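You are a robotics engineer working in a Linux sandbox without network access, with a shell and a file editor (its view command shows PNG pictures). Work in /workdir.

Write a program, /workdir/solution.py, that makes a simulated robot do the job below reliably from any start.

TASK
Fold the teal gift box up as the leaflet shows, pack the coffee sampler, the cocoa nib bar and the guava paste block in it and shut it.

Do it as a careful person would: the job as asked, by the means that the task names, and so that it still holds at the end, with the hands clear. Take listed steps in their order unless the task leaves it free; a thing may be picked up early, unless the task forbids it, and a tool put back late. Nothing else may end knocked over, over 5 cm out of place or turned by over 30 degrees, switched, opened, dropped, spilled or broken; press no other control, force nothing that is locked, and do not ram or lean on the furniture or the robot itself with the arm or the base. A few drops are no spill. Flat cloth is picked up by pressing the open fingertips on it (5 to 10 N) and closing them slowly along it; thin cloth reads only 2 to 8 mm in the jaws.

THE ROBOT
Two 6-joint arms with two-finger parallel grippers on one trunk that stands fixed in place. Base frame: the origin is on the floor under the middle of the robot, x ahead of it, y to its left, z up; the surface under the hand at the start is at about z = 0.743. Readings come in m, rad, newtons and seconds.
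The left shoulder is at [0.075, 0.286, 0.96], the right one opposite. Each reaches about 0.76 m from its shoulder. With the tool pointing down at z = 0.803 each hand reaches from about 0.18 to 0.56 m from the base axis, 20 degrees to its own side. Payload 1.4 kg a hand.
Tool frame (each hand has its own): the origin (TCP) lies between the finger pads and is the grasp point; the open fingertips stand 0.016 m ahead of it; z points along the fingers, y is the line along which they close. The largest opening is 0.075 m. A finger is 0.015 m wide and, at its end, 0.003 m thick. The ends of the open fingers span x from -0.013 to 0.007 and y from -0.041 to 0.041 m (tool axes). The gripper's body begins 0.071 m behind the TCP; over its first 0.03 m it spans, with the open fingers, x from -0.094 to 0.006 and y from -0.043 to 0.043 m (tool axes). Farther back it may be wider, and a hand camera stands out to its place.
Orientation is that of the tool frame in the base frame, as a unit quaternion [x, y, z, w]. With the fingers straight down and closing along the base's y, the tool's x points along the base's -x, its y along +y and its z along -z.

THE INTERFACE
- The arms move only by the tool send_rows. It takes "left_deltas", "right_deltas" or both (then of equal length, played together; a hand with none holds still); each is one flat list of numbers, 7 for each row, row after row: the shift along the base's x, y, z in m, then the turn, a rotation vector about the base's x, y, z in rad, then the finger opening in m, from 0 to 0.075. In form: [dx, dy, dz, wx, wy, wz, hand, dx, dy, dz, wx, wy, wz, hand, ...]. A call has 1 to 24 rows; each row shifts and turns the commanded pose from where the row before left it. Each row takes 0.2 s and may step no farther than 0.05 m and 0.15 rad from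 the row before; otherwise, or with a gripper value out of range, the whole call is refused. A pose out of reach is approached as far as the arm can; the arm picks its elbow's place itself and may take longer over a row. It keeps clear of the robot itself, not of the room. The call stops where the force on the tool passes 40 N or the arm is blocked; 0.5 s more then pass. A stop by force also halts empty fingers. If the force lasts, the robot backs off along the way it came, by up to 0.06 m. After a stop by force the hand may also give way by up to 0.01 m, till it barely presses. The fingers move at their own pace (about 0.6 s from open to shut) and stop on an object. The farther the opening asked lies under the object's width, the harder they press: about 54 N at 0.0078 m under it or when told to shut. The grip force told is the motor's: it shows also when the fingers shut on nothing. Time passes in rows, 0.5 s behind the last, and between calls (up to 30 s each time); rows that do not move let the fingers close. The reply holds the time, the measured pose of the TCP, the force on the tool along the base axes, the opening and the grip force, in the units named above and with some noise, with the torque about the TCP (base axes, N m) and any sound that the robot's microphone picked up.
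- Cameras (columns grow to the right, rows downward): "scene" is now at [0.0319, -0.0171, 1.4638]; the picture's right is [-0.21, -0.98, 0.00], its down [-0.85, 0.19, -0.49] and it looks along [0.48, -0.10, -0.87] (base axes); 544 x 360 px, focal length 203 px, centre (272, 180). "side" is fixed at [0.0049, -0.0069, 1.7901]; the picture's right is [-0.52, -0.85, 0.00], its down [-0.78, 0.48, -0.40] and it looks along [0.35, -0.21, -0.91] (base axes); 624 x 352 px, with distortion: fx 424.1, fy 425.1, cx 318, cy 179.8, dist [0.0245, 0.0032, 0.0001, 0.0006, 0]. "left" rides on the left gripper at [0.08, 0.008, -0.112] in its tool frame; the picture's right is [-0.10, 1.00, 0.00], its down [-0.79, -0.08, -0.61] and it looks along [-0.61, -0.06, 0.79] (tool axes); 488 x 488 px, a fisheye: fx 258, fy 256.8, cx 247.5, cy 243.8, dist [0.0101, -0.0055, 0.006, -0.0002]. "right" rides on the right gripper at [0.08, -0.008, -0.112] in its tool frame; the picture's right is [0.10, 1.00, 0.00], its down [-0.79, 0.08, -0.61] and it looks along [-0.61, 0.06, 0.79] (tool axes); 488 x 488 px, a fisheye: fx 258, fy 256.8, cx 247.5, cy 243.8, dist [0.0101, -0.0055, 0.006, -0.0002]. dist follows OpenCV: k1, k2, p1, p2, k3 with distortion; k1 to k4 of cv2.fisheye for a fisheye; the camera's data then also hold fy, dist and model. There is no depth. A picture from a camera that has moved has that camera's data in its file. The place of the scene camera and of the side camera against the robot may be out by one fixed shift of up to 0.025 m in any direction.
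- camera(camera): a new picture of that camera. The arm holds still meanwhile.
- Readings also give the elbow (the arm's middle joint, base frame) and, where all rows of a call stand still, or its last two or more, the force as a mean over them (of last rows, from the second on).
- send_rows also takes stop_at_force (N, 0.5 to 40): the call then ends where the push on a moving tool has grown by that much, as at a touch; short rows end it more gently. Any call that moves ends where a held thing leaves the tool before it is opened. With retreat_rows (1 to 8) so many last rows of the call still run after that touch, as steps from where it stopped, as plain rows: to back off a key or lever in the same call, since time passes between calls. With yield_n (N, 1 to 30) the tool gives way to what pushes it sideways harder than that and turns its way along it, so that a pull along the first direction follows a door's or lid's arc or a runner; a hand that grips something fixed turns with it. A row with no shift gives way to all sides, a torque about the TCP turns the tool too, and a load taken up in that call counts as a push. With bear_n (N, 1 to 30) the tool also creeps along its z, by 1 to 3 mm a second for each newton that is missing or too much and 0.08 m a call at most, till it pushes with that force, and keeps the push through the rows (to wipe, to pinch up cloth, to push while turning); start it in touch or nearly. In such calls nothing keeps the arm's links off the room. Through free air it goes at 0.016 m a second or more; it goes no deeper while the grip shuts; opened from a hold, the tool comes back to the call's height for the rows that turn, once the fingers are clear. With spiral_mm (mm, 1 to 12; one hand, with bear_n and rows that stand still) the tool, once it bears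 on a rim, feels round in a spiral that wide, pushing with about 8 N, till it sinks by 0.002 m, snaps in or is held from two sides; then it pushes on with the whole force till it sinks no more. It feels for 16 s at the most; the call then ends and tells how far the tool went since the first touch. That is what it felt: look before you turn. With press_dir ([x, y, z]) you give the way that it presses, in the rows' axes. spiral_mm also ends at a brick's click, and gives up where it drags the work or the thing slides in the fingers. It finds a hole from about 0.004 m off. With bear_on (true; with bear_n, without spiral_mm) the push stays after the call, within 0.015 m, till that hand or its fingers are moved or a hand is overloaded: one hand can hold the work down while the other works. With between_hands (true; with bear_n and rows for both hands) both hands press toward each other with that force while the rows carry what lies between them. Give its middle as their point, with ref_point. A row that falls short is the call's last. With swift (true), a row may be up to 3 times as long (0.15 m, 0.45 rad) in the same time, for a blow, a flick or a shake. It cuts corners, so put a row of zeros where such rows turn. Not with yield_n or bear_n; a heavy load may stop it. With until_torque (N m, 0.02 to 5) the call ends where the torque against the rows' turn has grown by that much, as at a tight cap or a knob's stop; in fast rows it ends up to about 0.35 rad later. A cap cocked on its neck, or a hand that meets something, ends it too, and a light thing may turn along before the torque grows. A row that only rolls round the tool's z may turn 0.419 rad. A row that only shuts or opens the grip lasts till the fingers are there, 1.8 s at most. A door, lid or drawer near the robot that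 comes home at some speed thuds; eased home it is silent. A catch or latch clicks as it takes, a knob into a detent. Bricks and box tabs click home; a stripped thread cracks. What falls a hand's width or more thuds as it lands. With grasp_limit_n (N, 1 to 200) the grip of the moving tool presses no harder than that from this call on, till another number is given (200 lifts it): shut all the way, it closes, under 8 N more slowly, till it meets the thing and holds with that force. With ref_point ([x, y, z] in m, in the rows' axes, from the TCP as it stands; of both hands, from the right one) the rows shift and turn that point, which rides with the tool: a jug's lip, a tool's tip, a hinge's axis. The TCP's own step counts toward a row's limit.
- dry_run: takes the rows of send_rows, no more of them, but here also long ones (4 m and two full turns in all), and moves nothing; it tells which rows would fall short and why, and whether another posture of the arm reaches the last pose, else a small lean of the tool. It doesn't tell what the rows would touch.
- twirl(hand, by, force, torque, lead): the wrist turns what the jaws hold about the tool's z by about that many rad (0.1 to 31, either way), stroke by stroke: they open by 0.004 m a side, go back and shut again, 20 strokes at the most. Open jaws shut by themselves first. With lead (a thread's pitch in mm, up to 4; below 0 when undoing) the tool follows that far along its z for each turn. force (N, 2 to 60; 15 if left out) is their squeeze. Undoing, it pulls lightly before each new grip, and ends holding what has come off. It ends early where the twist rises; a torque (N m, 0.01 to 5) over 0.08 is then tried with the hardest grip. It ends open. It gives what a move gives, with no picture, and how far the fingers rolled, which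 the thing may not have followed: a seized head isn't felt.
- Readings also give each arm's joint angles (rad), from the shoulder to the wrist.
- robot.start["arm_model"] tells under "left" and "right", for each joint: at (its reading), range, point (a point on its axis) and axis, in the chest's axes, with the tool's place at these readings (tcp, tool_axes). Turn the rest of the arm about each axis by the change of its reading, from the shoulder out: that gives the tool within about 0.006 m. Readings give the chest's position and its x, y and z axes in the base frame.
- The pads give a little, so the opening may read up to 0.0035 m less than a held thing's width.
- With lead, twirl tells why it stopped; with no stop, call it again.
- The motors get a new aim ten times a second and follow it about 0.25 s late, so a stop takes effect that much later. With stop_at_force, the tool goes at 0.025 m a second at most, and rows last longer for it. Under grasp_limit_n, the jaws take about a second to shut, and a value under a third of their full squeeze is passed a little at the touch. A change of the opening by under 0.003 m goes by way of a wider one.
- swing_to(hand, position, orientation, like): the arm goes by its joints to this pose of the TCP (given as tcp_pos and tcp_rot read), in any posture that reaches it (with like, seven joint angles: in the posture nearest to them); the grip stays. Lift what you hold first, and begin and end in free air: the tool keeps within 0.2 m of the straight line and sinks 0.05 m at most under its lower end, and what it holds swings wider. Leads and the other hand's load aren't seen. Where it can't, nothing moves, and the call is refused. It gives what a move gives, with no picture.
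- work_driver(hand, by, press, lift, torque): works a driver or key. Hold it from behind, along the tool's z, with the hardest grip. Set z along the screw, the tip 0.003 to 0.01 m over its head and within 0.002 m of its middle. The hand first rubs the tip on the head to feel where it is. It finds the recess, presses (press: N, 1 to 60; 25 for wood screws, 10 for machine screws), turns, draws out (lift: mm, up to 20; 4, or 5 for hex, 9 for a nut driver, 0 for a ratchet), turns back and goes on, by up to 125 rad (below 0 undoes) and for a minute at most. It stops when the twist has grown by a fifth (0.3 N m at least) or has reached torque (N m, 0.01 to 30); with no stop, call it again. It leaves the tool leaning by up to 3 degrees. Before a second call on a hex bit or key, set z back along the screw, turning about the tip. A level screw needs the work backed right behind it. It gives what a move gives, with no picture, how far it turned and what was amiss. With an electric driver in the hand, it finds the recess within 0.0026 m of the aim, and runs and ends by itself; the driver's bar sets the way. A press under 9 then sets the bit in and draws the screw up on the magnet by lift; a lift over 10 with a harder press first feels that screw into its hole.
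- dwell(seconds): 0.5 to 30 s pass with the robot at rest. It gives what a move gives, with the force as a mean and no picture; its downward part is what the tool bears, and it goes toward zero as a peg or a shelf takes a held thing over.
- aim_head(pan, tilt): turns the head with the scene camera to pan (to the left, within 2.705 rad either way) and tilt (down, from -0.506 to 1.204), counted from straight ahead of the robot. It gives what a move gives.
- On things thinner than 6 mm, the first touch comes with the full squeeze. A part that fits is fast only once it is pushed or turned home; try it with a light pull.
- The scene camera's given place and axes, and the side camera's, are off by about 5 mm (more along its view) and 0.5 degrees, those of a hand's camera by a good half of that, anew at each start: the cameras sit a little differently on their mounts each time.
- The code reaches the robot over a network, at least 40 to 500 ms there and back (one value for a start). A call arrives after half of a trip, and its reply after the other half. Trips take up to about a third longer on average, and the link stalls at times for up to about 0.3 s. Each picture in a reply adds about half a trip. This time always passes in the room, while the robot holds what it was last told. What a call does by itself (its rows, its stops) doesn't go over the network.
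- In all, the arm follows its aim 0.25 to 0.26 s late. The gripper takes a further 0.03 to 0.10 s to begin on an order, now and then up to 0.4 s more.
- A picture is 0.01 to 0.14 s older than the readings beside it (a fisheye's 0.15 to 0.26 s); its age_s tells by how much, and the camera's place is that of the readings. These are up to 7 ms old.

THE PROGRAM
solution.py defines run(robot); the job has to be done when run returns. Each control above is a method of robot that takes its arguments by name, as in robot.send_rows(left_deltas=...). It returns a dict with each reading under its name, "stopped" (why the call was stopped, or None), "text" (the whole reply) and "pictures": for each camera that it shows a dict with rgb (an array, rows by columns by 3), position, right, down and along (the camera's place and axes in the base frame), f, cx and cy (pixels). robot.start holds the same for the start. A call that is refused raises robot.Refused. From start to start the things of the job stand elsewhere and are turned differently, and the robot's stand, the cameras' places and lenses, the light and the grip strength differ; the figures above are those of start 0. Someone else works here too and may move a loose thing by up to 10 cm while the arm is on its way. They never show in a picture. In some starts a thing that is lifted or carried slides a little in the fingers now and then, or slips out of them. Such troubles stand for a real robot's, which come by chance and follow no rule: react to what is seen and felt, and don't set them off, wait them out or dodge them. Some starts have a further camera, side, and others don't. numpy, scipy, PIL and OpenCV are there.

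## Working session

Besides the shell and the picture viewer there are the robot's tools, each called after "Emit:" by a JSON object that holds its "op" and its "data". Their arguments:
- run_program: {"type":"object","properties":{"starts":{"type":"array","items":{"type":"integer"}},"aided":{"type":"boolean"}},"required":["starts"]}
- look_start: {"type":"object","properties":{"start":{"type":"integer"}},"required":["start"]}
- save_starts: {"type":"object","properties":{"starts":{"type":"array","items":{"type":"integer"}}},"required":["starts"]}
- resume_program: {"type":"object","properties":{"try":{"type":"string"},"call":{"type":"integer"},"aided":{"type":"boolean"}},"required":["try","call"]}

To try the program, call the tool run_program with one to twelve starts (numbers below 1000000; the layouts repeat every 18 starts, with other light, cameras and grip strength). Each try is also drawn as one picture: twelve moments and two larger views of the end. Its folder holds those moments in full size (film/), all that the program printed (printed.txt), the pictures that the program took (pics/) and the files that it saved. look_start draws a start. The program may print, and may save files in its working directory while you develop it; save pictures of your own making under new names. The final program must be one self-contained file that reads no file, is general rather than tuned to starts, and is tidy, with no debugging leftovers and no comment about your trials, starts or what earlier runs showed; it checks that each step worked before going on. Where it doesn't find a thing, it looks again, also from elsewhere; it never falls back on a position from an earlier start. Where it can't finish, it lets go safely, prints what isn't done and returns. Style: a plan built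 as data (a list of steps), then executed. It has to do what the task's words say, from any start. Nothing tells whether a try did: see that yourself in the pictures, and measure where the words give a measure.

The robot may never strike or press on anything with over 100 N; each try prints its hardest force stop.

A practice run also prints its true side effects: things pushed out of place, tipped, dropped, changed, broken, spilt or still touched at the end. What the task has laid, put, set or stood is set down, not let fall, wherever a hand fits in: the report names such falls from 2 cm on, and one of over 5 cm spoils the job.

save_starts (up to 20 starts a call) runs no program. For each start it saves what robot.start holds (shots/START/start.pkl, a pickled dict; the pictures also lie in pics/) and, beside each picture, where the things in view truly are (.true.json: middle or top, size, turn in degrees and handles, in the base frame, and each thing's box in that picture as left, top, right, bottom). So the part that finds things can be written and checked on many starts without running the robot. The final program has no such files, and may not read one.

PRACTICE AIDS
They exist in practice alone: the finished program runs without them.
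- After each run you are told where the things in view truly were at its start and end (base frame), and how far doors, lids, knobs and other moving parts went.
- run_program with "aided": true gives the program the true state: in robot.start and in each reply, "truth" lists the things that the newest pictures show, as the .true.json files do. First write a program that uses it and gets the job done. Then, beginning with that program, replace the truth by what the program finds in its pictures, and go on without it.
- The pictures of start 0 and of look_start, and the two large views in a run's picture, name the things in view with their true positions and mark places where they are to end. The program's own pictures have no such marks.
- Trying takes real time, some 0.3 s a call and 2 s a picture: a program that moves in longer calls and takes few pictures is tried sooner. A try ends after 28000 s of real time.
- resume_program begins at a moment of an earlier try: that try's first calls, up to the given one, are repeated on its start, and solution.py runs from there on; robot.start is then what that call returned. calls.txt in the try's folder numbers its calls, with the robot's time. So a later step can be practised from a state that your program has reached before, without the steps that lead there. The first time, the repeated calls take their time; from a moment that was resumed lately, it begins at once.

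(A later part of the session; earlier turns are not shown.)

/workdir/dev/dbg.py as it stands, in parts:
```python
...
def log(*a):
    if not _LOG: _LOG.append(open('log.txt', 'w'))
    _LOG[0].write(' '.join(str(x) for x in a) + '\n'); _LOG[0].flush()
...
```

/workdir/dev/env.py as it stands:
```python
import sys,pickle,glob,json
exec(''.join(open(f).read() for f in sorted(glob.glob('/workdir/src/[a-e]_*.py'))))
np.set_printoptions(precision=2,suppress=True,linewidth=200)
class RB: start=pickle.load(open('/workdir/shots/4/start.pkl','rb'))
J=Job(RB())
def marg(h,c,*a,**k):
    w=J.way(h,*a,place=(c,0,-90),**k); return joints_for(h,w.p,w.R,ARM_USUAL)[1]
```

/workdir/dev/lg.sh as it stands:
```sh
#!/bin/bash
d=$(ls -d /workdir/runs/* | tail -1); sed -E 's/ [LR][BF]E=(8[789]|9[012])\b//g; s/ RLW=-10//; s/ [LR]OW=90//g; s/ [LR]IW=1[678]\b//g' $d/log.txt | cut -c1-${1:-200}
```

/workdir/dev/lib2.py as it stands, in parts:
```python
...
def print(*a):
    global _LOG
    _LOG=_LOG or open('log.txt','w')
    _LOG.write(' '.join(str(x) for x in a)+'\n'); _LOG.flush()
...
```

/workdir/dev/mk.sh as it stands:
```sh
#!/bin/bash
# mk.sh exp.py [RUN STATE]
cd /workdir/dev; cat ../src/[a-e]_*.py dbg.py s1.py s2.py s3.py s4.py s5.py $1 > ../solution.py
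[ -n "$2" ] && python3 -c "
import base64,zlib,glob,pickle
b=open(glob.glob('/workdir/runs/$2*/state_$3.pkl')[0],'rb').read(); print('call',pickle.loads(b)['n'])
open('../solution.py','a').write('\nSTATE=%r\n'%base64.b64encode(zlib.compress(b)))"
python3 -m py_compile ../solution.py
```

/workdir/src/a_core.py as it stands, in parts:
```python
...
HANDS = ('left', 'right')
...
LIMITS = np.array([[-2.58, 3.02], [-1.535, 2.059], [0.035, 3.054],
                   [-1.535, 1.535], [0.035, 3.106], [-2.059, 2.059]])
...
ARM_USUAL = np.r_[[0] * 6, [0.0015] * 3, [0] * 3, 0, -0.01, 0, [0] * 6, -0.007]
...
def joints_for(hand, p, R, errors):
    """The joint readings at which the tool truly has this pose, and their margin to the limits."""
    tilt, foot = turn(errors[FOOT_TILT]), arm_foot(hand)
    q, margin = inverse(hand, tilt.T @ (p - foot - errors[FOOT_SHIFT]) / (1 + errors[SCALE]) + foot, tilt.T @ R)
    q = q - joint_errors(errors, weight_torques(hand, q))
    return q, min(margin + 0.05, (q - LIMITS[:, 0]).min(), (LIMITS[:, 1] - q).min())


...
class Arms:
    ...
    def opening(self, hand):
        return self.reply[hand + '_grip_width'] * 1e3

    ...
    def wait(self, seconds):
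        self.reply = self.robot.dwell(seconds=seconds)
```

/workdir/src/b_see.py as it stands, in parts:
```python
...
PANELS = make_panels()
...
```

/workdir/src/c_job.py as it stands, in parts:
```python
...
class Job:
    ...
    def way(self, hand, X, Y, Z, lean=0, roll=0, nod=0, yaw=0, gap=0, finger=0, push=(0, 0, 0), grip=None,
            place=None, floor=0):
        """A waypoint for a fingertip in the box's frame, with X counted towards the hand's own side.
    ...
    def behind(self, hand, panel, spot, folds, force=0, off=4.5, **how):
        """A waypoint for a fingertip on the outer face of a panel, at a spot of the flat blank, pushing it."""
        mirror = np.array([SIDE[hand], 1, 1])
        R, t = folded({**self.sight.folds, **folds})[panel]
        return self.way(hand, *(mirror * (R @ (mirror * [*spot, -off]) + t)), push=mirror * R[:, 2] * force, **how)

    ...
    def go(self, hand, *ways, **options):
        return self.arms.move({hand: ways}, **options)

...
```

Emit:
{"op": "resume_program", "data": {"try": "054_start4", "call": 278, "aided": true}}

```text
start 4: the program ran to its end; ended at 990 s after 94 calls; force stops 0; side effects: giftbox lid is still touched; giftbox flap is still touched; picture: runs/055_start4/film.png
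truly, at the start (base frame, m): teal gift box middle [0.388, -0.04, 0.744], turned -82.0 degrees; coffee sampler middle [0.506, 0.228, 0.753], turned -143.0 degrees; teal gift box inside top [0.392, -0.039, 0.746], turned -82.0 degrees; cocoa nib bar middle [0.626, 0.323, 0.751], turned -95.0 degrees; guava paste block middle [0.291, -0.434, 0.751], turned -54.0 degrees; teal gift box right front ear middle [0.313, -0.174, 0.744], turned to -0.0 degrees (shut 90.0, open 0.0); teal gift box front wall middle [0.295, -0.052, 0.744], turned to 0.0 degrees (shut 90.0, open 0.0); teal gift box right outer wall middle [0.406, -0.169, 0.744], turned to -0.0 degrees (shut 90.0, open 0.0); teal gift box right wall top middle [0.411, -0.205, 0.744], turned to 0.0 degrees (shut 90.0, open 0.0); teal gift box right inner wall middle [0.416, -0.24, 0.744], turned to 0.0 degrees (shut 90.0, open 0.0); teal gift box right back ear middle [0.497, -0.148, 0.744], turned to 0.0 degrees (shut 90.0, open 0.0); teal gift box left front ear middle [0.28, 0.069, 0.744], turned to -0.0 degrees (shut 90.0, open 0.0); teal gift box back wall middle [0.482, -0.026, 0.744], turned to -0.0 degrees (shut 90.0, open 0.0); teal gift box left outer wall middle [0.37, 0.09, 0.745], turned to 0.0 degrees (shut 90.0, open 0.0); teal gift box left wall top middle [0.365, 0.126, 0.745], turned to 0.0 degrees (shut 90.0, open 0.0); teal gift box left back ear middle [0.463, 0.095, 0.744], turned to 0.0 degrees (shut 90.0, open 0.0)
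truly, at the end (base frame, m): teal gift box middle [0.271, 0.014, 0.746], turned -84.0 degrees; coffee sampler middle [0.506, 0.223, 0.753], turned -144.0 degrees; teal gift box inside top [0.275, 0.015, 0.748], turned -84.0 degrees; cocoa nib bar middle [0.626, 0.323, 0.751], turned -95.0 degrees; guava paste block middle [0.291, -0.434, 0.751], turned -54.0 degrees; teal gift box lid middle [0.3, 0.017, 0.865], turned to 25.8 degrees (shut 90.0, open 0.0); teal gift box tuck flap middle [0.281, 0.015, 0.89], turned to 168.7 degrees (shut 90.0, open 0.0); teal gift box back wall middle [0.33, 0.02, 0.78], turned to 91.2 degrees (shut 90.0, open 0.0); teal gift box right lid wing middle [0.299, -0.091, 0.86], turned to 32.7 degrees (shut 90.0, open 0.0); teal gift box left inner wall middle [0.261, 0.105, 0.778], turned to 84.9 degrees (shut 90.0, open 0.0); teal gift box left wall top middle [0.26, 0.109, 0.811], turned to 94.9 degrees (shut 90.0, open 0.0); teal gift box right wall top middle [0.278, -0.081, 0.811], turned to 95.0 degrees (shut 90.0, open 0.0); teal gift box left outer wall middle [0.26, 0.112, 0.779], turned to 89.6 degrees (shut 90.0, open 0.0); teal gift box left lid wing middle [0.278, 0.123, 0.86], turned to 31.8 degrees (shut 90.0, open 0.0); teal gift box right inner wall middle [0.279, -0.077, 0.778], turned to 84.4 degrees (shut 90.0, open 0.0); teal gift box right outer wall middle [0.279, -0.084, 0.779], turned to 89.6 degrees (shut 90.0, open 0.0)
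truly, parts that move: teal gift box right front ear turns from 90 (shut) to 0 (open) degrees: -0 at the start, -0 to 90.1 on the way, 89.6 at the end; teal gift box front wall turns from 90 (shut) to 0 (open) degrees: 0 at the start, 0 to 91.2 on the way, 91 at the end; teal gift box right outer wall turns from 90 (shut) to 0 (open) degrees: -0 at the start, -0 to 90.4 on the way, 89.6 at the end; teal gift box right wall top turns from 90 (shut) to 0 (open) degrees: 0 at the start, 0 to 95.4 on the way, 95 at the end; teal gift box right inner wall turns from 90 (shut) to 0 (open) degrees: 0 at the start, 0 to 110.7 on the way, 84.4 at the end; teal gift box right back ear turns from 90 (shut) to 0 (open) degrees: 0 at the start, 0 to 90.3 on the way, 89.5 at the end; teal gift box left front ear turns from 90 (shut) to 0 (open) degrees: -0 at the start, -0 to 90.7 on the way, 89.6 at the end; teal gift box back wall turns from 90 (shut) to 0 (open) degrees: -0 at the start, -0 to 91.2 on the way, 91.2 at the end
```

```bash
cd /workdir/dev; ./lg.sh | sed -E 's/ [LR]IW=(89|90)//g; s/ [LR]WT=(89|90|91)//g'
```

```text
281 held r[92 10 28] g9 F[ 0 -1  3] box[414  -2 -89] BW=85 FW=91
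283 under l[213  -7   8] g0 F[-5  6 -4] box[414  -2 -89] BW=85 FW=91
284 roll1 l[189  -6  63] g0 F[-4  6 -4] box[414  -2 -89] tilt1 z0.746 BW=85 FW=91 LIW=30 LOW=17 LWT=7
285 roll2 l[137  -5  94] g0 F[-2  5 -1] box[414  -2 -89] LIW=32 LOW=52 LWT=8
286 roll3 l[90 -8 87] g0 F[-5 -3  1] box[414  -2 -89] LIW=24 LWT=5
287 roll4 l[85 -8 85] g44 F[-3 -3  6] box[414  -4 -89] LIW=34 LWT=14
288 roll5 l[72 -7 71] g48 F[-3 -2  5] box[414  -4 -89] LIW=34 LWT=71
289 roll6 l[61 -6 46] g44 F[-1 -3  3] box[414  -4 -89] FW=91 LIW=44 LOW=88 LWT=92
290 roll7 l[66 -5 28] g34 F[2 0 4] box[414  -4 -89] FW=91 LIW=60 LOW=89 LWT=94
291 waited l[67 -5 28] g34 F[ 3 -1  4] box[414  -4 -89] FW=91 LIW=60 LOW=89 LWT=94
292 deep [84. 14. 21.] g26.3 gf3.6 F[ 1. -1.  2.] t=93.5 i=69.3 X=71.8 Z=3.2 [419.  -4. -91.]
293 squeezed [89. 17. 23.] g8.7 gf35.0 F[ 1. -5. -1.] t=69.6 i=110.4 X=91.7 Z=3.1 [421.  -6. -92.]
294 palm10 [90. 15. 20.] g8.7 gf34.8 F[-5. -1. 21.] t=69.9 i=110.1 X=91.7 Z=3.0 [421.  -6. -92.]
295 palm18 [94. 10. 13.] g8.7 gf35.1 F[-5. -1. 27.] t=70.2 i=109.9 X=91.8 Z=3.0 [421.  -6. -92.]
296 palm20 [94. 10. 12.] g8.7 gf34.6 F[-4.  0. 29.] t=70.6 i=109.5 X=91.8 Z=3.0 [421.  -6. -92.]
297 palm22 [95. 10. 12.] g8.7 gf35.1 F[-6.  2. 31.] t=71.5 i=108.6 X=91.8 Z=2.9 [421.  -6. -92.]
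298 eased [95. 10. 12.] g8.7 gf34.6 F[-6.  3. 31.] t=72.6 i=107.5 X=91.7 Z=2.7 [421.  -6. -92.]
  !299 t=800 heard: click, click
299 open [82. 18. 20.] g39.6 gf0.0 F[ 0. -2.  5.] t=89.0 i=90.3 X=90.5 Z=0.8 [421.  -6. -92.]
300 out l[ 94 -43  80] g40 F[ 2  4 -2] box[421  -6 -92] BW=85 FW=91
301 out r[ 93 -36 106] g40 F[-2  4  0] box[421  -6 -92] FW=91
306 look clicked  box[421  -6 -92]
== state clicked at call 306 t=815
312 in l[ 58  73 145] g74 F[ 0  0 -3] box[421  -7 -92] BW=85 FW=91
313 grip l[ 58  74 144] g2 F[0 0 0] box[422  -6 -92] BW=85 FW=91
315 a16 [-5.  0.  0.] [-2.  0.  2.] r[ 20  79 229] g0 F[-1 14  3] box[422  -6 -93] BW=85 FW=91 TF=10
316 a32 [-4.  1. -1.] [ 4. -2.  2.] r[ 21  65 227] g0 F[-2 14  4] box[420  -5 -93] BW=85 FW=91 lid=2 TF=15
317 a49 [-5.  4. -1.] [2. 1. 2.] r[ 23  55 221] g0 F[3 3 1] box[421  -6 -94] BW=85 FW=91 lid=2 TF=26
318 a65 [-11.   3.  -8.] [1. 0. 1.] r[ 23  53 219] g0 F[ 0 12  6] box[421  -6 -94] BW=85 FW=91 lid=2 TF=31
319 a81 [-4.  0. -4.] [ 1. -0. -0.] r[ 20  40 204] g0 F[2 5 6] box[422  -5 -94] BW=85 TF=66
320 a98 [ 3. -2.  9.] [ 0.  0. -1.] r[ 18  30 180] g0 F[1 3 6] box[422  -6 -94] BW=85 TF=108
321 a114 [4. 1. 7.] [-3.  2. -2.] r[ 21  30 169] g0 F[-1  0  5] box[428  -8 -93] tilt1 z0.746 BW=85 TF=118
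322 a130 [5. 1. 8.] [ 4.  2. -1.] r[ 21  34 157] g0 F[ 2 -9  3] box[422  -8 -93] BW=85 TF=134
324 top r[ 20  38 164] g0 F[-1  2  0] box[428 -10 -93] tilt1 z0.746 BW=85 TF=129
328 rest r[197  30 243] g0 F[ -3 -10  -4] box[426  -9 -93] BW=85 FW=91 TF=76
== state tuck at call 329 t=874
335 grip l[113  70 132] g2 F[-1  3  0] box[432  -9 -92] lid=5
335 grip r[112  72 134] g2 F[2 1 1] box[432  -9 -92] lid=5
336 moved r[112  73 134] g2 F[2 1 2] box[351  -2 -90] lid=5
337 top r[ 93  52 139] g2 F[ 7 -5 -1] box[347  -5 -88] tilt2 z0.747 LLW=68 RLW=73 TF=76
339 rest r[146  25 165] g30 F[-2  3 -2] box[350  -6 -89] LLW=38 RLW=42 TF=76
== state w1 at call 339 t=908
344 a60 r[110  35 135] g60 F[ 2  4 -1] box[332  -7 -88] LLW=41 lid=2 RLW=44 TF=75
345 a80 r[ 98  33 135] g60 F[ 3  4 -2] box[318  -9 -90] LLW=40 lid=2 RLW=42 TF=75
346 a98 r[ 87  35 135] g56 F[ 7  7 -4] box[312  -8 -89] LLW=39 RLW=42 TF=75
347 a112 r[ 85  40 134] g50 F[ 9  1 -2] box[313  -7 -89] tilt1 z0.746 LLW=38 RLW=42 TF=75
348 set r[ 55  33 134] g32 F[ 2 -1  1] box[298  13 -81] BW=85 LLW=38 RLW=41 TF=75
350 top l[ 57  57 133] g17 F[ 2 -7  2] box[298  13 -81] BW=85 LLW=38 RLW=41 TF=75
350 top r[ 57  56 133] g17 F[0 2 2] box[298  13 -81] BW=85 LLW=38 RLW=41 TF=75
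352 rest r[160  57 135] g58 F[-5 -7  2] box[297  13 -81] LLW=38 lid=2 RLW=41 TF=75
358 look flaps  box[297  13 -81] LLW=38 lid=2 RLW=41 TF=75
== state flaps at call 358 t=960
363 bent r[ 15  42 161] g32 F[-1  0  6] box[295  12 -81] BW=85 FW=91 LLW=38 lid=2 RLW=41 TF=136
364 pinched r[ 15  51 157] g25 F[0 0 3] box[294  11 -81] tilt1 z0.745 BW=85 FW=91 LLW=38 RLW=41 TF=148
365 lid15 [-9. -1.  2.] r[ 11  29 154] g26 F[-1  6  1] box[281  12 -80] BW=85 FW=91 LLW=38 lid=2 RLW=41 TF=148
366 lid30 [-5. -0. -7.] r[ 10   5 148] g25 F[2 0 0] box[270  12 -82] BW=87 LLW=38 lid=10 RLW=41 TF=152
367 lid45 [-11.  -5. -15.] r[  7  -7 136] g27 F[0 2 3] box[269  12 -82] BW=91 LLW=38 lid=14 RLW=41 TF=163
368 lid60 [-18.  -8. -20.] r[  5 -11 116] g26 F[ 3  1 10] box[266  12 -83] BW=91 LIW=85 LLW=35 LWT=95 lid=27 RIW=84 RLW=37 RWT=95 TF=172
  !369 t=987 stopped in row 1 (right hand): the held thing left the tool; the commanded pose is now the measured one
EXC Trouble('stopped in row 1 (right hand): the held thing left the tool; the commanded pose is now the measured one') ['main:981', 'lid_work:975', 'shut:943', 'both:938', 'move:228']
369 exc l[35 63 45] g0 F[0 1 0] box[271  15 -84] tilt2 z0.747 BW=91 LIW=85 LLW=33 LWT=95 lid=26 RIW=84 RLW=35 RWT=95 TF=169
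   other finger [35.4 63.2 44.5]
370 exc r[  4  -9 118] g30 F[ 1  0 -4] box[271  15 -84] tilt2 z0.747 BW=91 LIW=85 LLW=32 LWT=95 lid=27 RIW=84 RLW=34 RWT=95 TF=172
   other finger [  6.5  11.  140.4]
end t= 986.9
```

```bash
cd /workdir/dev; cat t9.py; cat > /tmp/k1.py <<'EOF'
import numpy as np
src=''.join(open(f'/workdir/src/{n}').read() for n in ('a_core.py','b_see.py','c_job.py')); exec(src)
class J(Job):
    def __init__(s,c):
        s.sight=type('S',(),{})(); s.sight.place=np.array([c,0,-90.]); s.sight.folds=dict.fromkeys(list(PANELS)[1:],0.0); s.sight.folds['back']=85
for c in (345,400,440):
  j=J(c)
  for roll in (90,-90):
    print('c',c,'roll',roll)
    for lean in (25,35,45,55,65,75,85):
        row=[]
        for a in (0,30,60,75,90,105,120,135,150,160):
            w=j.behind('right','right wing',(113,192),{'right wing':a},off=0,lean=lean,roll=roll,yaw=-a)
            q,m=joints_for('right',w.p,w.R,ARM_USUAL)
            k=np.argmin(np.minimum(q-LIMITS[:,0],LIMITS[:,1]-q))
            row.append(f'{m:5.2f}' +(' ' if m>0.05 else str(k+1)))
        print('  ',lean,' '.join(row))
EOF
python3 /tmp/k1.py
```

```text
exec(''.join(open(f).read() for f in('s1.py','s2.py','s3.py','s4.py','s5.py',EXP)))
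F={'BW':86,'FW':88,**{h+k:90 for h in'LR' for k in('FE','BE','OW','WT','IW')}}
import re,io,contextlib
def quiet(j,f):
    b=io.StringIO()
    with contextlib.redirect_stdout(b): attempt(j,f)
    print(re.sub(r' [LR](FE|BE|OW|WT|IW)=(8[5-9]|9[0-4])| [BF]W=(8[4-9]|9[0-2])','',b.getvalue()))
def packed(c=416):
    j=start(place=(c,-10,-91),folds=F,goods={'coffee sampler':(c,35,-90),'cocoa nib bar':(c,-10,-90),'guava paste block':(c,-53,-90)})
    for n in GOODS: j.robot.rb.d.qpos[j.robot.rb.m.jnt_qposadr[j.robot.rb.m.body(n).jntadr[0]]+2]+=.003
    j.park(); return j
def mg(j,h,*ways):
    for w in ways:
        q,m=joints_for(h,w.p,w.R,j.arms.errors[h]); print(round(m,2),np.array2string(q,precision=2))
def contacts(j):
    s=j.robot.rb; f=np.zeros(6); o={}
    for k,(a,b) in enumerate(s.d.contact.geom):
        mujoco.mj_contactForce(s.m,s.d,k,f); key=short(s.names[a])+':'+short(s.names[b]); o[key]=o.get(key,0)+f[0]
    print('CONTACTS',{k:round(v,1) for k,v in o.items() if v>.5})
c 345 roll 90
   25  0.66   0.92   1.00   0.98   0.90   0.78   0.63   0.46   0.28   0.12 
   35  0.75   1.02   0.92   0.95   1.03   0.95   0.72   0.46   0.19   0.014
   45  0.78   0.84   0.71   0.75   0.86   0.88   0.78   0.41   0.07  -0.174
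   55  0.59   0.67   0.52   0.56   0.69   0.71   0.60   0.29  -0.104 -0.434
   65  0.41   0.52   0.35   0.40   0.54   0.54   0.42   0.11  -0.344 -0.784
   75  0.23   0.40   0.22   0.27   0.42   0.38   0.24  -0.196 -0.684 -0.974
   85  0.06   0.024 -0.214 -0.134  0.07   0.27   0.06  -0.716 -1.134 -1.174
c 345 roll -90
   25  0.27  -0.396 -1.066 -0.716 -0.366 -0.026  0.30   0.48   0.25   0.08 
   35  0.32  -0.396 -1.066 -0.716 -0.356  0.016  0.35   0.48   0.17  -0.074
   45  0.37  -0.416 -1.066 -0.736 -0.376  0.026  0.41   0.45   0.054 -0.284
   55  0.42  -0.476 -1.066 -0.776 -0.426 -0.006  0.46   0.38  -0.114 -0.554
   65  0.40  -0.586 -1.076 -0.836 -0.536 -0.096  0.41   0.25  -0.344 -0.684
   75  0.23  -0.756 -1.076 -0.926 -0.716 -0.296  0.24   0.014 -0.754 -0.844
   85  0.05  -0.976 -1.076 -1.026 -0.946 -0.746  0.06  -0.444 -0.984 -1.154
c 400 roll 90
   25  0.52   0.82   0.94   0.92   0.85   0.74   0.58   0.38   0.16  -0.004
   35  0.62   1.06   1.13   1.15   1.11   0.94   0.71   0.42   0.09  -0.194
   45  0.71   1.03   0.91   0.93   1.03   0.92   0.80   0.44  -0.024 -0.424
   55  0.59   0.90   0.71   0.74   0.85   0.77   0.63   0.43  -0.204 -0.544
   65  0.41   0.75   0.54   0.57   0.69   0.62   0.45   0.33  -0.554 -0.924
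   75  0.23   0.63   0.41   0.45   0.57   0.49   0.27   0.10  -0.784 -1.344
   85  0.06   0.19  -0.044  0.004  0.14   0.38   0.12  -0.486 -1.104 -1.694
c 400 roll -90
   25  0.30  -0.356 -1.026 -0.806 -0.476 -0.146  0.18   0.43   0.14  -0.244
   35  0.34  -0.356 -1.026 -0.816 -0.476 -0.126  0.22   0.46   0.06  -0.304
   45  0.39  -0.386 -1.036 -0.836 -0.506 -0.146  0.25   0.46  -0.064 -0.554
   55  0.42  -0.446 -1.046 -0.866 -0.566 -0.196  0.26   0.44  -0.304 -0.894
   65  0.40  -0.566 -1.056 -0.916 -0.666 -0.306  0.23   0.36  -0.494 -1.264
   75  0.23  -0.746 -1.066 -0.976 -0.816 -0.526  0.13   0.16  -0.684 -1.654
   85  0.05  -0.966 -1.086 -1.046 -0.986 -0.866 -0.346 -0.414 -1.104 -2.004
c 440 roll 90
   25  0.37   0.72   0.87   0.86   0.79   0.67   0.50   0.28  -0.064 -0.274
   35  0.48   0.98   1.18   1.17   1.08   0.91   0.67   0.35  -0.194 -0.514
   45  0.58   1.01   1.07   1.09   1.15   0.96   0.82   0.41  -0.244 -0.804
   55  0.59   0.88   0.87   0.88   0.98   0.81   0.65   0.43  -0.324 -1.164
   65  0.41   0.76   0.70   0.71   0.82   0.68   0.48   0.41  -0.574 -1.574
   75  0.23   0.66   0.48   0.51   0.64   0.56   0.32   0.24  -1.004 -2.024
   85  0.05   0.30   0.07   0.09   0.20   0.40   0.18  -0.244 -1.484 -2.414
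c 440 roll -90
   25  0.31  -0.326 -0.986 -0.866 -0.536 -0.206  0.11   0.36  -0.154 -0.624
   35  0.36  -0.336 -0.986 -0.866 -0.546 -0.206  0.14   0.41  -0.184 -0.884
   45  0.40  -0.366 -0.996 -0.886 -0.576 -0.236  0.15   0.44  -0.234 -1.174
   55  0.43  -0.436 -1.016 -0.916 -0.636 -0.296  0.13   0.45  -0.464 -1.514
   65  0.40  -0.556 -1.036 -0.956 -0.726 -0.416  0.07   0.42  -0.774 -1.894
   75  0.23  -0.736 -1.056 -1.006 -0.856 -0.616 -0.116  0.25  -1.204 -2.314
   85  0.05  -0.966 -1.076 -1.056 -1.006 -0.916 -0.606 -0.254 -1.734 -2.714
```

```bash
cd /workdir/dev; cat > e29.py <<'EOF'
def main(j):
    import time
    def show(tag): log(tag, [(round(j.arms.opening(h), 1), j.robot.last[h + '_grip_force']) for h in HANDS])
    def shut_(h, g, n=8, **k): j.go(h, *[j.arms.way[h]._replace(grip=g)] * n, **k); show(f'{h} {g} {k}')
    shut_('right', 0, grasp_limit_n=25); shut_('left', 0, grasp_limit_n=200); shut_('left', 0, grasp_limit_n=12); shut_('left', 0, grasp_limit_n=200); shut_('right', 0, grasp_limit_n=8)
    shut_('right', 0, grasp_limit_n=200); shut_('left', 0, grasp_limit_n=12)
    for k in range(6): j.arms.wait(25); show('wait')
EOF
./mk.sh e29.py
```

```text
(no output)
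```

Emit:
{"op": "run_program", "data": {"starts": [4,5,6,7]}}

```text
start 4: the program ran to its end; ended at 178 s after 13 calls; force stops 0; side effects: none; picture: runs/056_start4/film.png
truly, at the start (base frame, m): teal gift box middle [0.388, -0.04, 0.744], turned -82.0 degrees; coffee sampler middle [0.506, 0.228, 0.753], turned -143.0 degrees; teal gift box inside top [0.392, -0.039, 0.746], turned -82.0 degrees; cocoa nib bar middle [0.626, 0.323, 0.751], turned -95.0 degrees; guava paste block middle [0.291, -0.434, 0.751], turned -54.0 degrees; teal gift box right front ear middle [0.313, -0.174, 0.744], turned to -0.0 degrees (shut 90.0, open 0.0); teal gift box front wall middle [0.295, -0.052, 0.744], turned to 0.0 degrees (shut 90.0, open 0.0); teal gift box right outer wall middle [0.406, -0.169, 0.744], turned to -0.0 degrees (shut 90.0, open 0.0); teal gift box right wall top middle [0.411, -0.205, 0.744], turned to 0.0 degrees (shut 90.0, open 0.0); teal gift box right inner wall middle [0.416, -0.24, 0.744], turned to 0.0 degrees (shut 90.0, open 0.0); teal gift box right back ear middle [0.497, -0.148, 0.744], turned to 0.0 degrees (shut 90.0, open 0.0); teal gift box left front ear middle [0.28, 0.069, 0.744], turned to -0.0 degrees (shut 90.0, open 0.0); teal gift box back wall middle [0.482, -0.026, 0.744], turned to -0.0 degrees (shut 90.0, open 0.0); teal gift box left outer wall middle [0.37, 0.09, 0.745], turned to 0.0 degrees (shut 90.0, open 0.0); teal gift box left wall top middle [0.365, 0.126, 0.745], turned to 0.0 degrees (shut 90.0, open 0.0); teal gift box left back ear middle [0.463, 0.095, 0.744], turned to 0.0 degrees (shut 90.0, open 0.0)
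truly, at the end (base frame, m): teal gift box middle [0.388, -0.04, 0.744], turned -82.0 degrees; coffee sampler middle [0.506, 0.228, 0.753], turned -143.0 degrees; teal gift box inside top [0.392, -0.039, 0.746], turned -82.0 degrees; cocoa nib bar middle [0.626, 0.323, 0.751], turned -95.0 degrees; guava paste block middle [0.291, -0.434, 0.751], turned -54.0 degrees; teal gift box right front ear middle [0.313, -0.174, 0.744], turned to -0.0 degrees (shut 90.0, open 0.0); teal gift box front wall middle [0.295, -0.052, 0.744], turned to 0.0 degrees (shut 90.0, open 0.0); teal gift box right outer wall middle [0.406, -0.169, 0.744], turned to -0.0 degrees (shut 90.0, open 0.0); teal gift box right wall top middle [0.411, -0.205, 0.744], turned to 0.0 degrees (shut 90.0, open 0.0); teal gift box right inner wall middle [0.416, -0.24, 0.744], turned to 0.0 degrees (shut 90.0, open 0.0); teal gift box right back ear middle [0.497, -0.148, 0.744], turned to 0.0 degrees (shut 90.0, open 0.0); teal gift box left front ear middle [0.28, 0.069, 0.744], turned to -0.0 degrees (shut 90.0, open 0.0); teal gift box back wall middle [0.482, -0.026, 0.744], turned to -0.0 degrees (shut 90.0, open 0.0); teal gift box left outer wall middle [0.37, 0.09, 0.745], turned to 0.0 degrees (shut 90.0, open 0.0); teal gift box left wall top middle [0.365, 0.126, 0.745], turned to 0.0 degrees (shut 90.0, open 0.0); teal gift box left back ear middle [0.463, 0.095, 0.744], turned to 0.0 degrees (shut 90.0, open 0.0)
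truly, parts that move: teal gift box right front ear turns from 90 (shut) to 0 (open) degrees: -0 at the start, -0 to -0 on the way, -0 at the end; teal gift box front wall turns from 90 (shut) to 0 (open) degrees: 0 at the start, 0 to 0 on the way, 0 at the end; teal gift box right outer wall turns from 90 (shut) to 0 (open) degrees: -0 at the start, -0 to -0 on the way, -0 at the end; teal gift box right wall top turns from 90 (shut) to 0 (open) degrees: 0 at the start, 0 to 0 on the way, 0 at the end; teal gift box right inner wall turns from 90 (shut) to 0 (open) degrees: 0 at the start, 0 to 0 on the way, 0 at the end; teal gift box right back ear turns from 90 (shut) to 0 (open) degrees: 0 at the start, 0 to 0 on the way, 0 at the end; teal gift box left front ear turns from 90 (shut) to 0 (open) degrees: -0 at the start, -0 to -0 on the way, -0 at the end; teal gift box back wall turns from 90 (shut) to 0 (open) degrees: -0 at the start, -0 to -0 on the way, -0 at the end

start 5: the program ran to its end; ended at 174 s after 13 calls; force stops 0; side effects: none; picture: runs/056_start5/film.png
truly, at the start (base frame, m): teal gift box middle [0.333, -0.039, 0.744], turned -77.0 degrees; coffee sampler middle [0.297, 0.297, 0.753], turned 82.0 degrees; teal gift box inside top [0.337, -0.038, 0.746], turned -77.0 degrees; cocoa nib bar middle [0.559, 0.209, 0.751], turned 137.0 degrees; guava paste block middle [0.296, -0.336, 0.751], turned 175.0 degrees; teal gift box left outer wall middle [0.303, 0.089, 0.744], turned to 0.0 degrees (shut 90.0, open 0.0); teal gift box left wall top middle [0.294, 0.124, 0.744], turned to 0.0 degrees (shut 90.0, open 0.0); teal gift box left inner wall middle [0.286, 0.158, 0.744], turned to 0.0 degrees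 (shut 90.0, open 0.0); teal gift box left back ear middle [0.395, 0.102, 0.744], turned to 0.0 degrees (shut 90.0, open 0.0); teal gift box left front ear middle [0.214, 0.059, 0.744], turned to -0.0 degrees (shut 90.0, open 0.0); teal gift box back wall middle [0.425, -0.017, 0.744], turned to -0.0 degrees (shut 90.0, open 0.0); teal gift box left lid wing middle [0.489, 0.113, 0.744], turned to 0.0 degrees (shut 90.0, open 0.0); teal gift box right front ear middle [0.272, -0.179, 0.744], turned to -0.0 degrees (shut 90.0, open 0.0); teal gift box front wall middle [0.242, -0.06, 0.744], turned to 0.0 degrees (shut 90.0, open 0.0); teal gift box right outer wall middle [0.364, -0.166, 0.744], turned to 0.0 degrees (shut 90.0, open 0.0); teal gift box right wall top middle [0.372, -0.201, 0.744], turned to 0.0 degrees (shut 90.0, open 0.0)
truly, at the end (base frame, m): teal gift box middle [0.333, -0.039, 0.744], turned -77.0 degrees; coffee sampler middle [0.297, 0.297, 0.753], turned 82.0 degrees; teal gift box inside top [0.337, -0.038, 0.746], turned -77.0 degrees; cocoa nib bar middle [0.559, 0.209, 0.751], turned 137.0 degrees; guava paste block middle [0.296, -0.336, 0.751], turned 175.0 degrees; teal gift box left outer wall middle [0.303, 0.089, 0.744], turned to 0.0 degrees (shut 90.0, open 0.0); teal gift box left wall top middle [0.294, 0.124, 0.744], turned to 0.0 degrees (shut 90.0, open 0.0); teal gift box left inner wall middle [0.286, 0.158, 0.744], turned to 0.0 degrees (shut 90.0, open 0.0); teal gift box left back ear middle [0.395, 0.102, 0.744], turned to 0.0 degrees (shut 90.0, open 0.0); teal gift box left front ear middle [0.214, 0.059, 0.744], turned to -0.0 degrees (shut 90.0, open 0.0); teal gift box back wall middle [0.425, -0.017, 0.744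], turned to -0.0 degrees (shut 90.0, open 0.0); teal gift box left lid wing middle [0.489, 0.113, 0.744], turned to 0.0 degrees (shut 90.0, open 0.0); teal gift box right front ear middle [0.272, -0.179, 0.744], turned to -0.0 degrees (shut 90.0, open 0.0); teal gift box front wall middle [0.242, -0.06, 0.744], turned to 0.0 degrees (shut 90.0, open 0.0); teal gift box right outer wall middle [0.364, -0.166, 0.744], turned to 0.0 degrees (shut 90.0, open 0.0); teal gift box right wall top middle [0.372, -0.201, 0.744], turned to 0.0 degrees (shut 90.0, open 0.0)
truly, parts that move: teal gift box left outer wall turns from 90 (shut) to 0 (open) degrees: 0 at the start, 0 to 0 on the way, 0 at the end; teal gift box left wall top turns from 90 (shut) to 0 (open) degrees: 0 at the start, 0 to 0 on the way, 0 at the end; teal gift box left inner wall turns from 90 (shut) to 0 (open) degrees: 0 at the start, 0 to 0 on the way, 0 at the end; teal gift box left back ear turns from 90 (shut) to 0 (open) degrees: 0 at the start, 0 to 0 on the way, 0 at the end; teal gift box left front ear turns from 90 (shut) to 0 (open) degrees: -0 at the start, -0 to -0 on the way, -0 at the end; teal gift box back wall turns from 90 (shut) to 0 (open) degrees: -0 at the start, -0 to -0 on the way, -0 at the end; teal gift box left lid wing turns from 90 (shut) to 0 (open) degrees: 0 at the start, 0 to 0 on the way, 0 at the end; teal gift box right front ear turns from 90 (shut) to 0 (open) degrees: -0 at the start, -0 to -0 on the way, -0 at the end

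start 6: the program ran to its end; ended at 176 s after 13 calls; force stops 0; side effects: none; picture: runs/056_start6/film.png
truly, at the start (base frame, m): teal gift box middle [0.444, 0.065, 0.744], turned -103.0 degrees; coffee sampler middle [0.434, 0.482, 0.753], turned 49.0 degrees; teal gift box inside top [0.448, 0.065, 0.746], turned -103.0 degrees; cocoa nib bar middle [0.66, 0.333, 0.751], turned 67.0 degrees; guava paste block middle [0.334, -0.274, 0.751], turned 5.0 degrees; teal gift box left front ear middle [0.38, 0.205, 0.744], turned to -0.0 degrees (shut 90.0, open 0.0); teal gift box right front ear middle [0.327, -0.034, 0.744], turned to -0.0 degrees (shut 90.0, open 0.0); teal gift box front wall middle [0.353, 0.086, 0.744], turned to 0.0 degrees (shut 90.0, open 0.0); teal gift box left outer wall middle [0.473, 0.193, 0.744], turned to 0.0 degrees (shut 90.0, open 0.0); teal gift box right wall top middle [0.408, -0.097, 0.744], turned to 0.0 degrees (shut 90.0, open 0.0); teal gift box right outer wall middle [0.416, -0.062, 0.744], turned to 0.0 degrees (shut 90.0, open 0.0); teal gift box left wall top middle [0.48, 0.228, 0.744], turned to 0.0 degrees (shut 90.0, open 0.0); teal gift box right inner wall middle [0.4, -0.132, 0.744], turned to 0.0 degrees (shut 90.0, open 0.0); teal gift box left inner wall middle [0.488, 0.263, 0.744], turned to 0.0 degrees (shut 90.0, open 0.0); teal gift box left back ear middle [0.561, 0.165, 0.744], turned to 0.0 degrees (shut 90.0, open 0.0); teal gift box right back ear middle [0.508, -0.074, 0.744], turned to 0.0 degrees (shut 90.0, open 0.0)
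truly, at the end (base frame, m): teal gift box middle [0.444, 0.065, 0.744], turned -103.0 degrees; coffee sampler middle [0.434, 0.482, 0.753], turned 49.0 degrees; teal gift box inside top [0.448, 0.065, 0.746], turned -103.0 degrees; cocoa nib bar middle [0.66, 0.333, 0.751], turned 67.0 degrees; guava paste block middle [0.334, -0.274, 0.751], turned 5.0 degrees; teal gift box left front ear middle [0.38, 0.205, 0.744], turned to -0.0 degrees (shut 90.0, open 0.0); teal gift box right front ear middle [0.327, -0.034, 0.744], turned to -0.0 degrees (shut 90.0, open 0.0); teal gift box front wall middle [0.353, 0.086, 0.744], turned to 0.0 degrees (shut 90.0, open 0.0); teal gift box left outer wall middle [0.473, 0.193, 0.744], turned to 0.0 degrees (shut 90.0, open 0.0); teal gift box right wall top middle [0.408, -0.097, 0.744], turned to 0.0 degrees (shut 90.0, open 0.0); teal gift box right outer wall middle [0.416, -0.062, 0.744], turned to 0.0 degrees (shut 90.0, open 0.0); teal gift box left wall top middle [0.48, 0.228, 0.744], turned to 0.0 degrees (shut 90.0, open 0.0); teal gift box right inner wall middle [0.4, -0.132, 0.744], turned to 0.0 degrees (shut 90.0, open 0.0); teal gift box left inner wall middle [0.488, 0.263, 0.744], turned to 0.0 degrees (shut 90.0, open 0.0); teal gift box left back ear middle [0.561, 0.165, 0.744], turned to 0.0 degrees (shut 90.0, open 0.0); teal gift box right back ear middle [0.508, -0.074, 0.744], turned to 0.0 degrees (shut 90.0, open 0.0)
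truly, parts that move: teal gift box left front ear turns from 90 (shut) to 0 (open) degrees: -0 at the start, -0 to -0 on the way, -0 at the end; teal gift box right front ear turns from 90 (shut) to 0 (open) degrees: -0 at the start, -0 to -0 on the way, -0 at the end; teal gift box front wall turns from 90 (shut) to 0 (open) degrees: 0 at the start, 0 to 0 on the way, 0 at the end; teal gift box left outer wall turns from 90 (shut) to 0 (open) degrees: 0 at the start, 0 to 0 on the way, 0 at the end; teal gift box right wall top turns from 90 (shut) to 0 (open) degrees: 0 at the start, 0 to 0 on the way, 0 at the end; teal gift box right outer wall turns from 90 (shut) to 0 (open) degrees: 0 at the start, 0 to 0 on the way, 0 at the end; teal gift box left wall top turns from 90 (shut) to 0 (open) degrees: 0 at the start, 0 to 0 on the way, 0 at the end; teal gift box right inner wall turns from 90 (shut) to 0 (open) degrees: 0 at the start, 0 to 0 on the way, 0 at the end

start 7: the program ran to its end; ended at 176 s after 13 calls; force stops 0; side effects: none; picture: runs/056_start7/film.png
truly, at the start (base frame, m): teal gift box middle [0.328, -0.13, 0.744], turned -41.0 degrees; coffee sampler middle [0.276, 0.164, 0.753], turned 15.0 degrees; teal gift box inside top [0.331, -0.127, 0.746], turned -41.0 degrees; cocoa nib bar middle [0.376, 0.218, 0.751], turned -130.0 degrees; guava paste block middle [0.316, -0.403, 0.751], turned -129.0 degrees; teal gift box front wall middle [0.267, -0.201, 0.744], turned to 0.0 degrees (shut 90.0, open 0.0); teal gift box right front ear middle [0.36, -0.28, 0.744], turned to -0.0 degrees (shut 90.0, open 0.0); teal gift box right outer wall middle [0.427, -0.216, 0.744], turned to 0.0 degrees (shut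 90.0, open 0.0); teal gift box right wall top middle [0.454, -0.239, 0.744], turned to 0.0 degrees (shut 90.0, open 0.0); teal gift box left back ear middle [0.296, 0.02, 0.744], turned to 0.0 degrees (shut 90.0, open 0.0); teal gift box right inner wall middle [0.481, -0.262, 0.744], turned to 0.0 degrees (shut 90.0, open 0.0); teal gift box left wall top middle [0.202, -0.021, 0.744], turned to 0.0 degrees (shut 90.0, open 0.0); teal gift box left outer wall middle [0.229, -0.044, 0.744], turned to 0.0 degrees (shut 90.0, open 0.0); teal gift box left lid wing middle [0.366, 0.085, 0.744], turned to 0.0 degrees (shut 90.0, open 0.0); teal gift box left inner wall middle [0.175, 0.002, 0.744], turned to 0.0 degrees (shut 90.0, open 0.0); teal gift box back wall middle [0.39, -0.059, 0.744], turned to -0.0 degrees (shut 90.0, open 0.0)
truly, at the end (base frame, m): teal gift box middle [0.328, -0.13, 0.744], turned -41.0 degrees; coffee sampler middle [0.276, 0.164, 0.753], turned 15.0 degrees; teal gift box inside top [0.331, -0.127, 0.746], turned -41.0 degrees; cocoa nib bar middle [0.376, 0.218, 0.751], turned -130.0 degrees; guava paste block middle [0.316, -0.403, 0.751], turned -129.0 degrees; teal gift box front wall middle [0.267, -0.201, 0.744], turned to 0.0 degrees (shut 90.0, open 0.0); teal gift box right front ear middle [0.36, -0.28, 0.744], turned to -0.0 degrees (shut 90.0, open 0.0); teal gift box right outer wall middle [0.427, -0.216, 0.744], turned to 0.0 degrees (shut 90.0, open 0.0); teal gift box right wall top middle [0.454, -0.239, 0.744], turned to 0.0 degrees (shut 90.0, open 0.0); teal gift box left back ear middle [0.296, 0.02, 0.744], turned to 0.0 degrees (shut 90.0, open 0.0); teal gift box right inner wall middle [0.481, -0.262, 0.744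], turned to 0.0 degrees (shut 90.0, open 0.0); teal gift box left wall top middle [0.202, -0.021, 0.744], turned to 0.0 degrees (shut 90.0, open 0.0); teal gift box left outer wall middle [0.229, -0.044, 0.744], turned to 0.0 degrees (shut 90.0, open 0.0); teal gift box left lid wing middle [0.366, 0.085, 0.744], turned to 0.0 degrees (shut 90.0, open 0.0); teal gift box left inner wall middle [0.175, 0.002, 0.744], turned to 0.0 degrees (shut 90.0, open 0.0); teal gift box back wall middle [0.39, -0.059, 0.744], turned to -0.0 degrees (shut 90.0, open 0.0)
truly, parts that move: teal gift box front wall turns from 90 (shut) to 0 (open) degrees: 0 at the start, 0 to 0 on the way, 0 at the end; teal gift box right front ear turns from 90 (shut) to 0 (open) degrees: -0 at the start, -0 to -0 on the way, -0 at the end; teal gift box right outer wall turns from 90 (shut) to 0 (open) degrees: 0 at the start, 0 to 0 on the way, 0 at the end; teal gift box right wall top turns from 90 (shut) to 0 (open) degrees: 0 at the start, 0 to 0 on the way, 0 at the end; teal gift box left back ear turns from 90 (shut) to 0 (open) degrees: 0 at the start, 0 to 0 on the way, 0 at the end; teal gift box right inner wall turns from 90 (shut) to 0 (open) degrees: 0 at the start, 0 to 0 on the way, 0 at the end; teal gift box left wall top turns from 90 (shut) to 0 (open) degrees: 0 at the start, 0 to 0 on the way, 0 at the end; teal gift box left outer wall turns from 90 (shut) to 0 (open) degrees: 0 at the start, 0 to 0 on the way, 0 at the end
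```

```bash
cd /workdir/dev; ./lg.sh; ls -ld --time-style=full-iso ../runs/05[6-9]*/ ../runs/05[6-9]*/log.txt
```

```text
right 0 {'grasp_limit_n': 25} [(75.1, 0.0), (0.0, 10.3)]
left 0 {'grasp_limit_n': 200} [(0.1, 41.8), (0.0, 11.0)]
left 0 {'grasp_limit_n': 12} [(0.1, 41.5), (0.0, 10.7)]
left 0 {'grasp_limit_n': 200} [(0.1, 41.8), (0.0, 10.5)]
right 0 {'grasp_limit_n': 8} [(0.1, 42.0), (0.0, 10.3)]
right 0 {'grasp_limit_n': 200} [(0.1, 41.6), (0.0, 10.2)]
left 0 {'grasp_limit_n': 12} [(0.1, 41.4), (0.0, 10.1)]
wait [(0.1, 41.7), (0.0, 10.7)]
wait [(0.1, 41.9), (0.0, 10.5)]
wait [(0.1, 41.1), (0.0, 10.6)]
wait [(0.1, 41.7), (0.0, 10.4)]
wait [(0.1, 41.5), (0.0, 10.9)]
wait [(0.1, 41.7), (0.0, 10.5)]
end t= 175.8
drwxr-xr-x 4 agent agent 4096 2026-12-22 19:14:23.147726698 +0000 ../runs/056_start4/
-rw-r--r-- 1 agent agent  602 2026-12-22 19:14:13.272876896 +0000 ../runs/056_start4/log.txt
drwxr-xr-x 4 agent agent 4096 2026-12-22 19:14:20.815726587 +0000 ../runs/056_start5/
-rw-r--r-- 1 agent agent  600 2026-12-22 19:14:10.883726112 +0000 ../runs/056_start5/log.txt
drwxr-xr-x 4 agent agent 4096 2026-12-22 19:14:19.759726536 +0000 ../runs/056_start6/
-rw-r--r-- 1 agent agent  602 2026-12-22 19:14:09.319726037 +0000 ../runs/056_start6/log.txt
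drwxr-xr-x 4 agent agent 4096 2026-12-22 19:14:18.743726487 +0000 ../runs/056_start7/
-rw-r--r-- 1 agent agent  602 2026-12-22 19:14:08.827726013 +0000 ../runs/056_start7/log.txt
```

```bash
cd /workdir/runs; grep -v ^STATE 050*/solution.py | tail -12 | cut -c1-260; cat ../dev/rep.py | head -30; wc -l ../dev/stub.py ../dev/env.py; grep -n "friction" ../dev/*.py | cut -c1-220
```

```text
        off = hold_front(j, OTHER[h]); fold_wing(j, h); j.go(OTHER[h], *off)
def main(j):
    cheat(j); j.sight.folds.update(front=88, back=85, lid=0, tuck=0)
    for h in HANDS: press_top(j, h)
    look(j, 'clicked'); save(j, 'clicked'); T0 = truth(j)
    for n, X0, X1, tilt in (('coffee sampler', -44, -47, 9), ('cocoa nib bar', 16, -1, 0), ('guava paste block', 50, 48, -9)):
        t = T0[n]; pack(j, n, (t['centre'][0] * 1e3 + j.gauge[0], t['centre'][1] * 1e3 + j.gauge[1], t['yaw']), X0, X1, tilt); cheat(j)
    look(j, 'packed'); save(j, 'packed')
    off = take_lid(j, 'left'); fold_tuck(j, 'right', 140); j.sight.folds['tuck'] = 80; j.go('left', *off); look(j, 'tuck'); save(j, 'tuck')
    start_wings(j); j.sight.folds.update({'left wing': 40, 'right wing': 40}); cheat(j); save(j, 'w1'); fold_wings(j)
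    look(j, 'flaps'); save(j, 'flaps'); shut(j); look(j, 'shut')

"""My own rough physics stand-in (from measured sizes), for designing moves."""
import mujoco,sys,pickle,glob,os,io,traceback
SRC=''.join(open(f).read() for f in sorted(glob.glob('/workdir/src/[a-e]_*.py')))
exec(SRC)
np.set_printoptions(precision=1,suppress=True,linewidth=200)
from scipy.spatial import ConvexHull
S=lambda v:' '.join(f'{x:.6g}' for x in np.ravel(v))
def panels():
    P=[('base',None,(0,0),None,[(-96.6,-60),(96.6,-60),(96.6,60),(-96.6,60)])]
    R=lambda x0,x1,y0,y1:[(x0,y0),(x1,y0),(x1,y1),(x0,y1)]
    P+=[('front wall','base',(0,-61.5),(-1,0,0),R(-93.5,93.5,-125.3,-63)),('back wall','base',(0,61.5),(1,0,0),R(-93.5,93.5,63,125.1)),
        ('lid','back wall',(0,126.6),(1,0,0),R(-85.7,85.7,128.1,244.6)),('tuck flap','lid',(0,246.1),(1,0,0),[(-81,247.6),(81,247.6),(81,286),(72,301.5),(63,304),(-63,304),(-72,301.5),(-81,286)])]
    for s,n in((1,'right'),(-1,'left')):
        M=lambda p:[(s*x,y) for x,y in p]; ax=(0,-s,0)
        for t,w in((-1,'front'),(1,'back')): P.append((f'{n} {w} ear',w+' wall',(s*95,0),ax,M([(x,t*y) for x,y in[(96.5,64),(147,64),(150,67),(150,107.5),(126,122),(96.5,124)]])))
        P+=[(n+' outer wall','base',(s*98.1,0),ax,M(R(99.6,161.7,-62.5,62.5))),(n+' wall top',n+' outer wall',(s*163.2,0),ax,M(R(164.7,168.5,-58.7,58.7))),
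            (n+' inner wall',n+' wall top',(s*170,0),ax,M([(171.5,-58.7),(230,-56),(230,56),(171.5,58.7)])),
            (n+' lid wing','lid',(s*87.2,0),ax,M([(88.7,128.5),(99,131.5),(110,137.5),(120,147),(128,157),(141,179),(141,219),(88.7,238)]))]
    return P
PAN=panels(); SEC=[(0,-9,4,2),(28,-36,5,6.5),(45,-60,5,14),(58,-92,6,21),(80,-92,6,24)]
GOODS={'coffee sampler':(46,85,20),'cocoa nib bar':(40,88,16),'guava paste block':(42,70,17)}
def build(place,goods,mu):
    meshes=[]; verts={}
    def mesh(name,v,attr): v=np.array(v,float)/1e3; meshes.append(f'<mesh name="{name}" vertex="{S(v)}"/>'); return f'<geom name="{name}" type="mesh" mesh="{name}" {attr}/>'
    def panel(name):
        _,par,o,ax,poly=next(p for p in PAN if p[0]==name); po=next((p[2] for p in PAN if p[0]==par),None)
        g=mesh(name,[(x-o[0],y-o[1],z) for x,y in poly for z in(-1.5,1.5)],'density="160" contype="1" conaffinity="1"'); kids=''.join(panel(p[0]) for p in PAN if p[1]==name)
        if par is None: return f'<body name="base" pos="{place[0]/1e3} {place[1]/1e3} 0.7445" euler="0 0 {np.radians(place[2])}"><freejoint/>{g}{kids}</body>'
        L=np.ptp(np.array(poly)@np.abs(ax[:2])); k=0.4*L/190*(.6 if 'inner' in name else 1.3 if 'top' in name else 1); hi=2.1 if 'top' in name or 'inner' in name else 3.05
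        return f'<body name="{name}" pos="{(o[0]-po[0])/1e3} {(o[1]-po[1])/1e3} 0"><joint name="{name}" axis="{S(ax)}" stiffness="{k}" damping="{k*.03}" armature="2e-5" range="-1.7 {hi}"/>{g}{kids}</body>'
  28 ../dev/stub.py
   7 ../dev/env.py
  35 total
../dev/rep.py:34:            kp=STIFFNESS[i]/1e3; x+=f'<body name="{h}{i}" pos="{S((P[i]-prev)/1e3)}"><inertial pos="0 0 0" mass="{[1,1,1,.4,.3,.3][i]}" diaginertia=".002 .002 .002"/><joint name="{h}{i}" axis="{S(A[i])}"
../dev/rep.py:41:            for i in range(4): x+=mesh(f'{h[0]}F{"+" if s*-SIDE[h]>0 else "-"}{i}',[(X,s*Y,16-H) for H,x0,x1,t in SEC[i:i+2] for X in(x0,x1) for Y in(0,t)],a+f' friction="{mu[1]}"')
../dev/rep.py:47:    return f'''<mujoco><compiler angle="radian"/><option timestep="0.001" integrator="implicitfast" cone="elliptic" impratio="10"/><default><geom friction="{mu[0]}" solref=".003 1" solimp=".99 .999 .0005
../dev/rep.py:48:<worldbody><geom name="table" type="plane" size="1 1 .1" pos="0 0 .743" friction="{mu[2]}"/><geom name="platform" type="box" size=".15 .5 .008" pos="0 0 .885"/>{body}</worldbody><equality>{eq}</equality>
```

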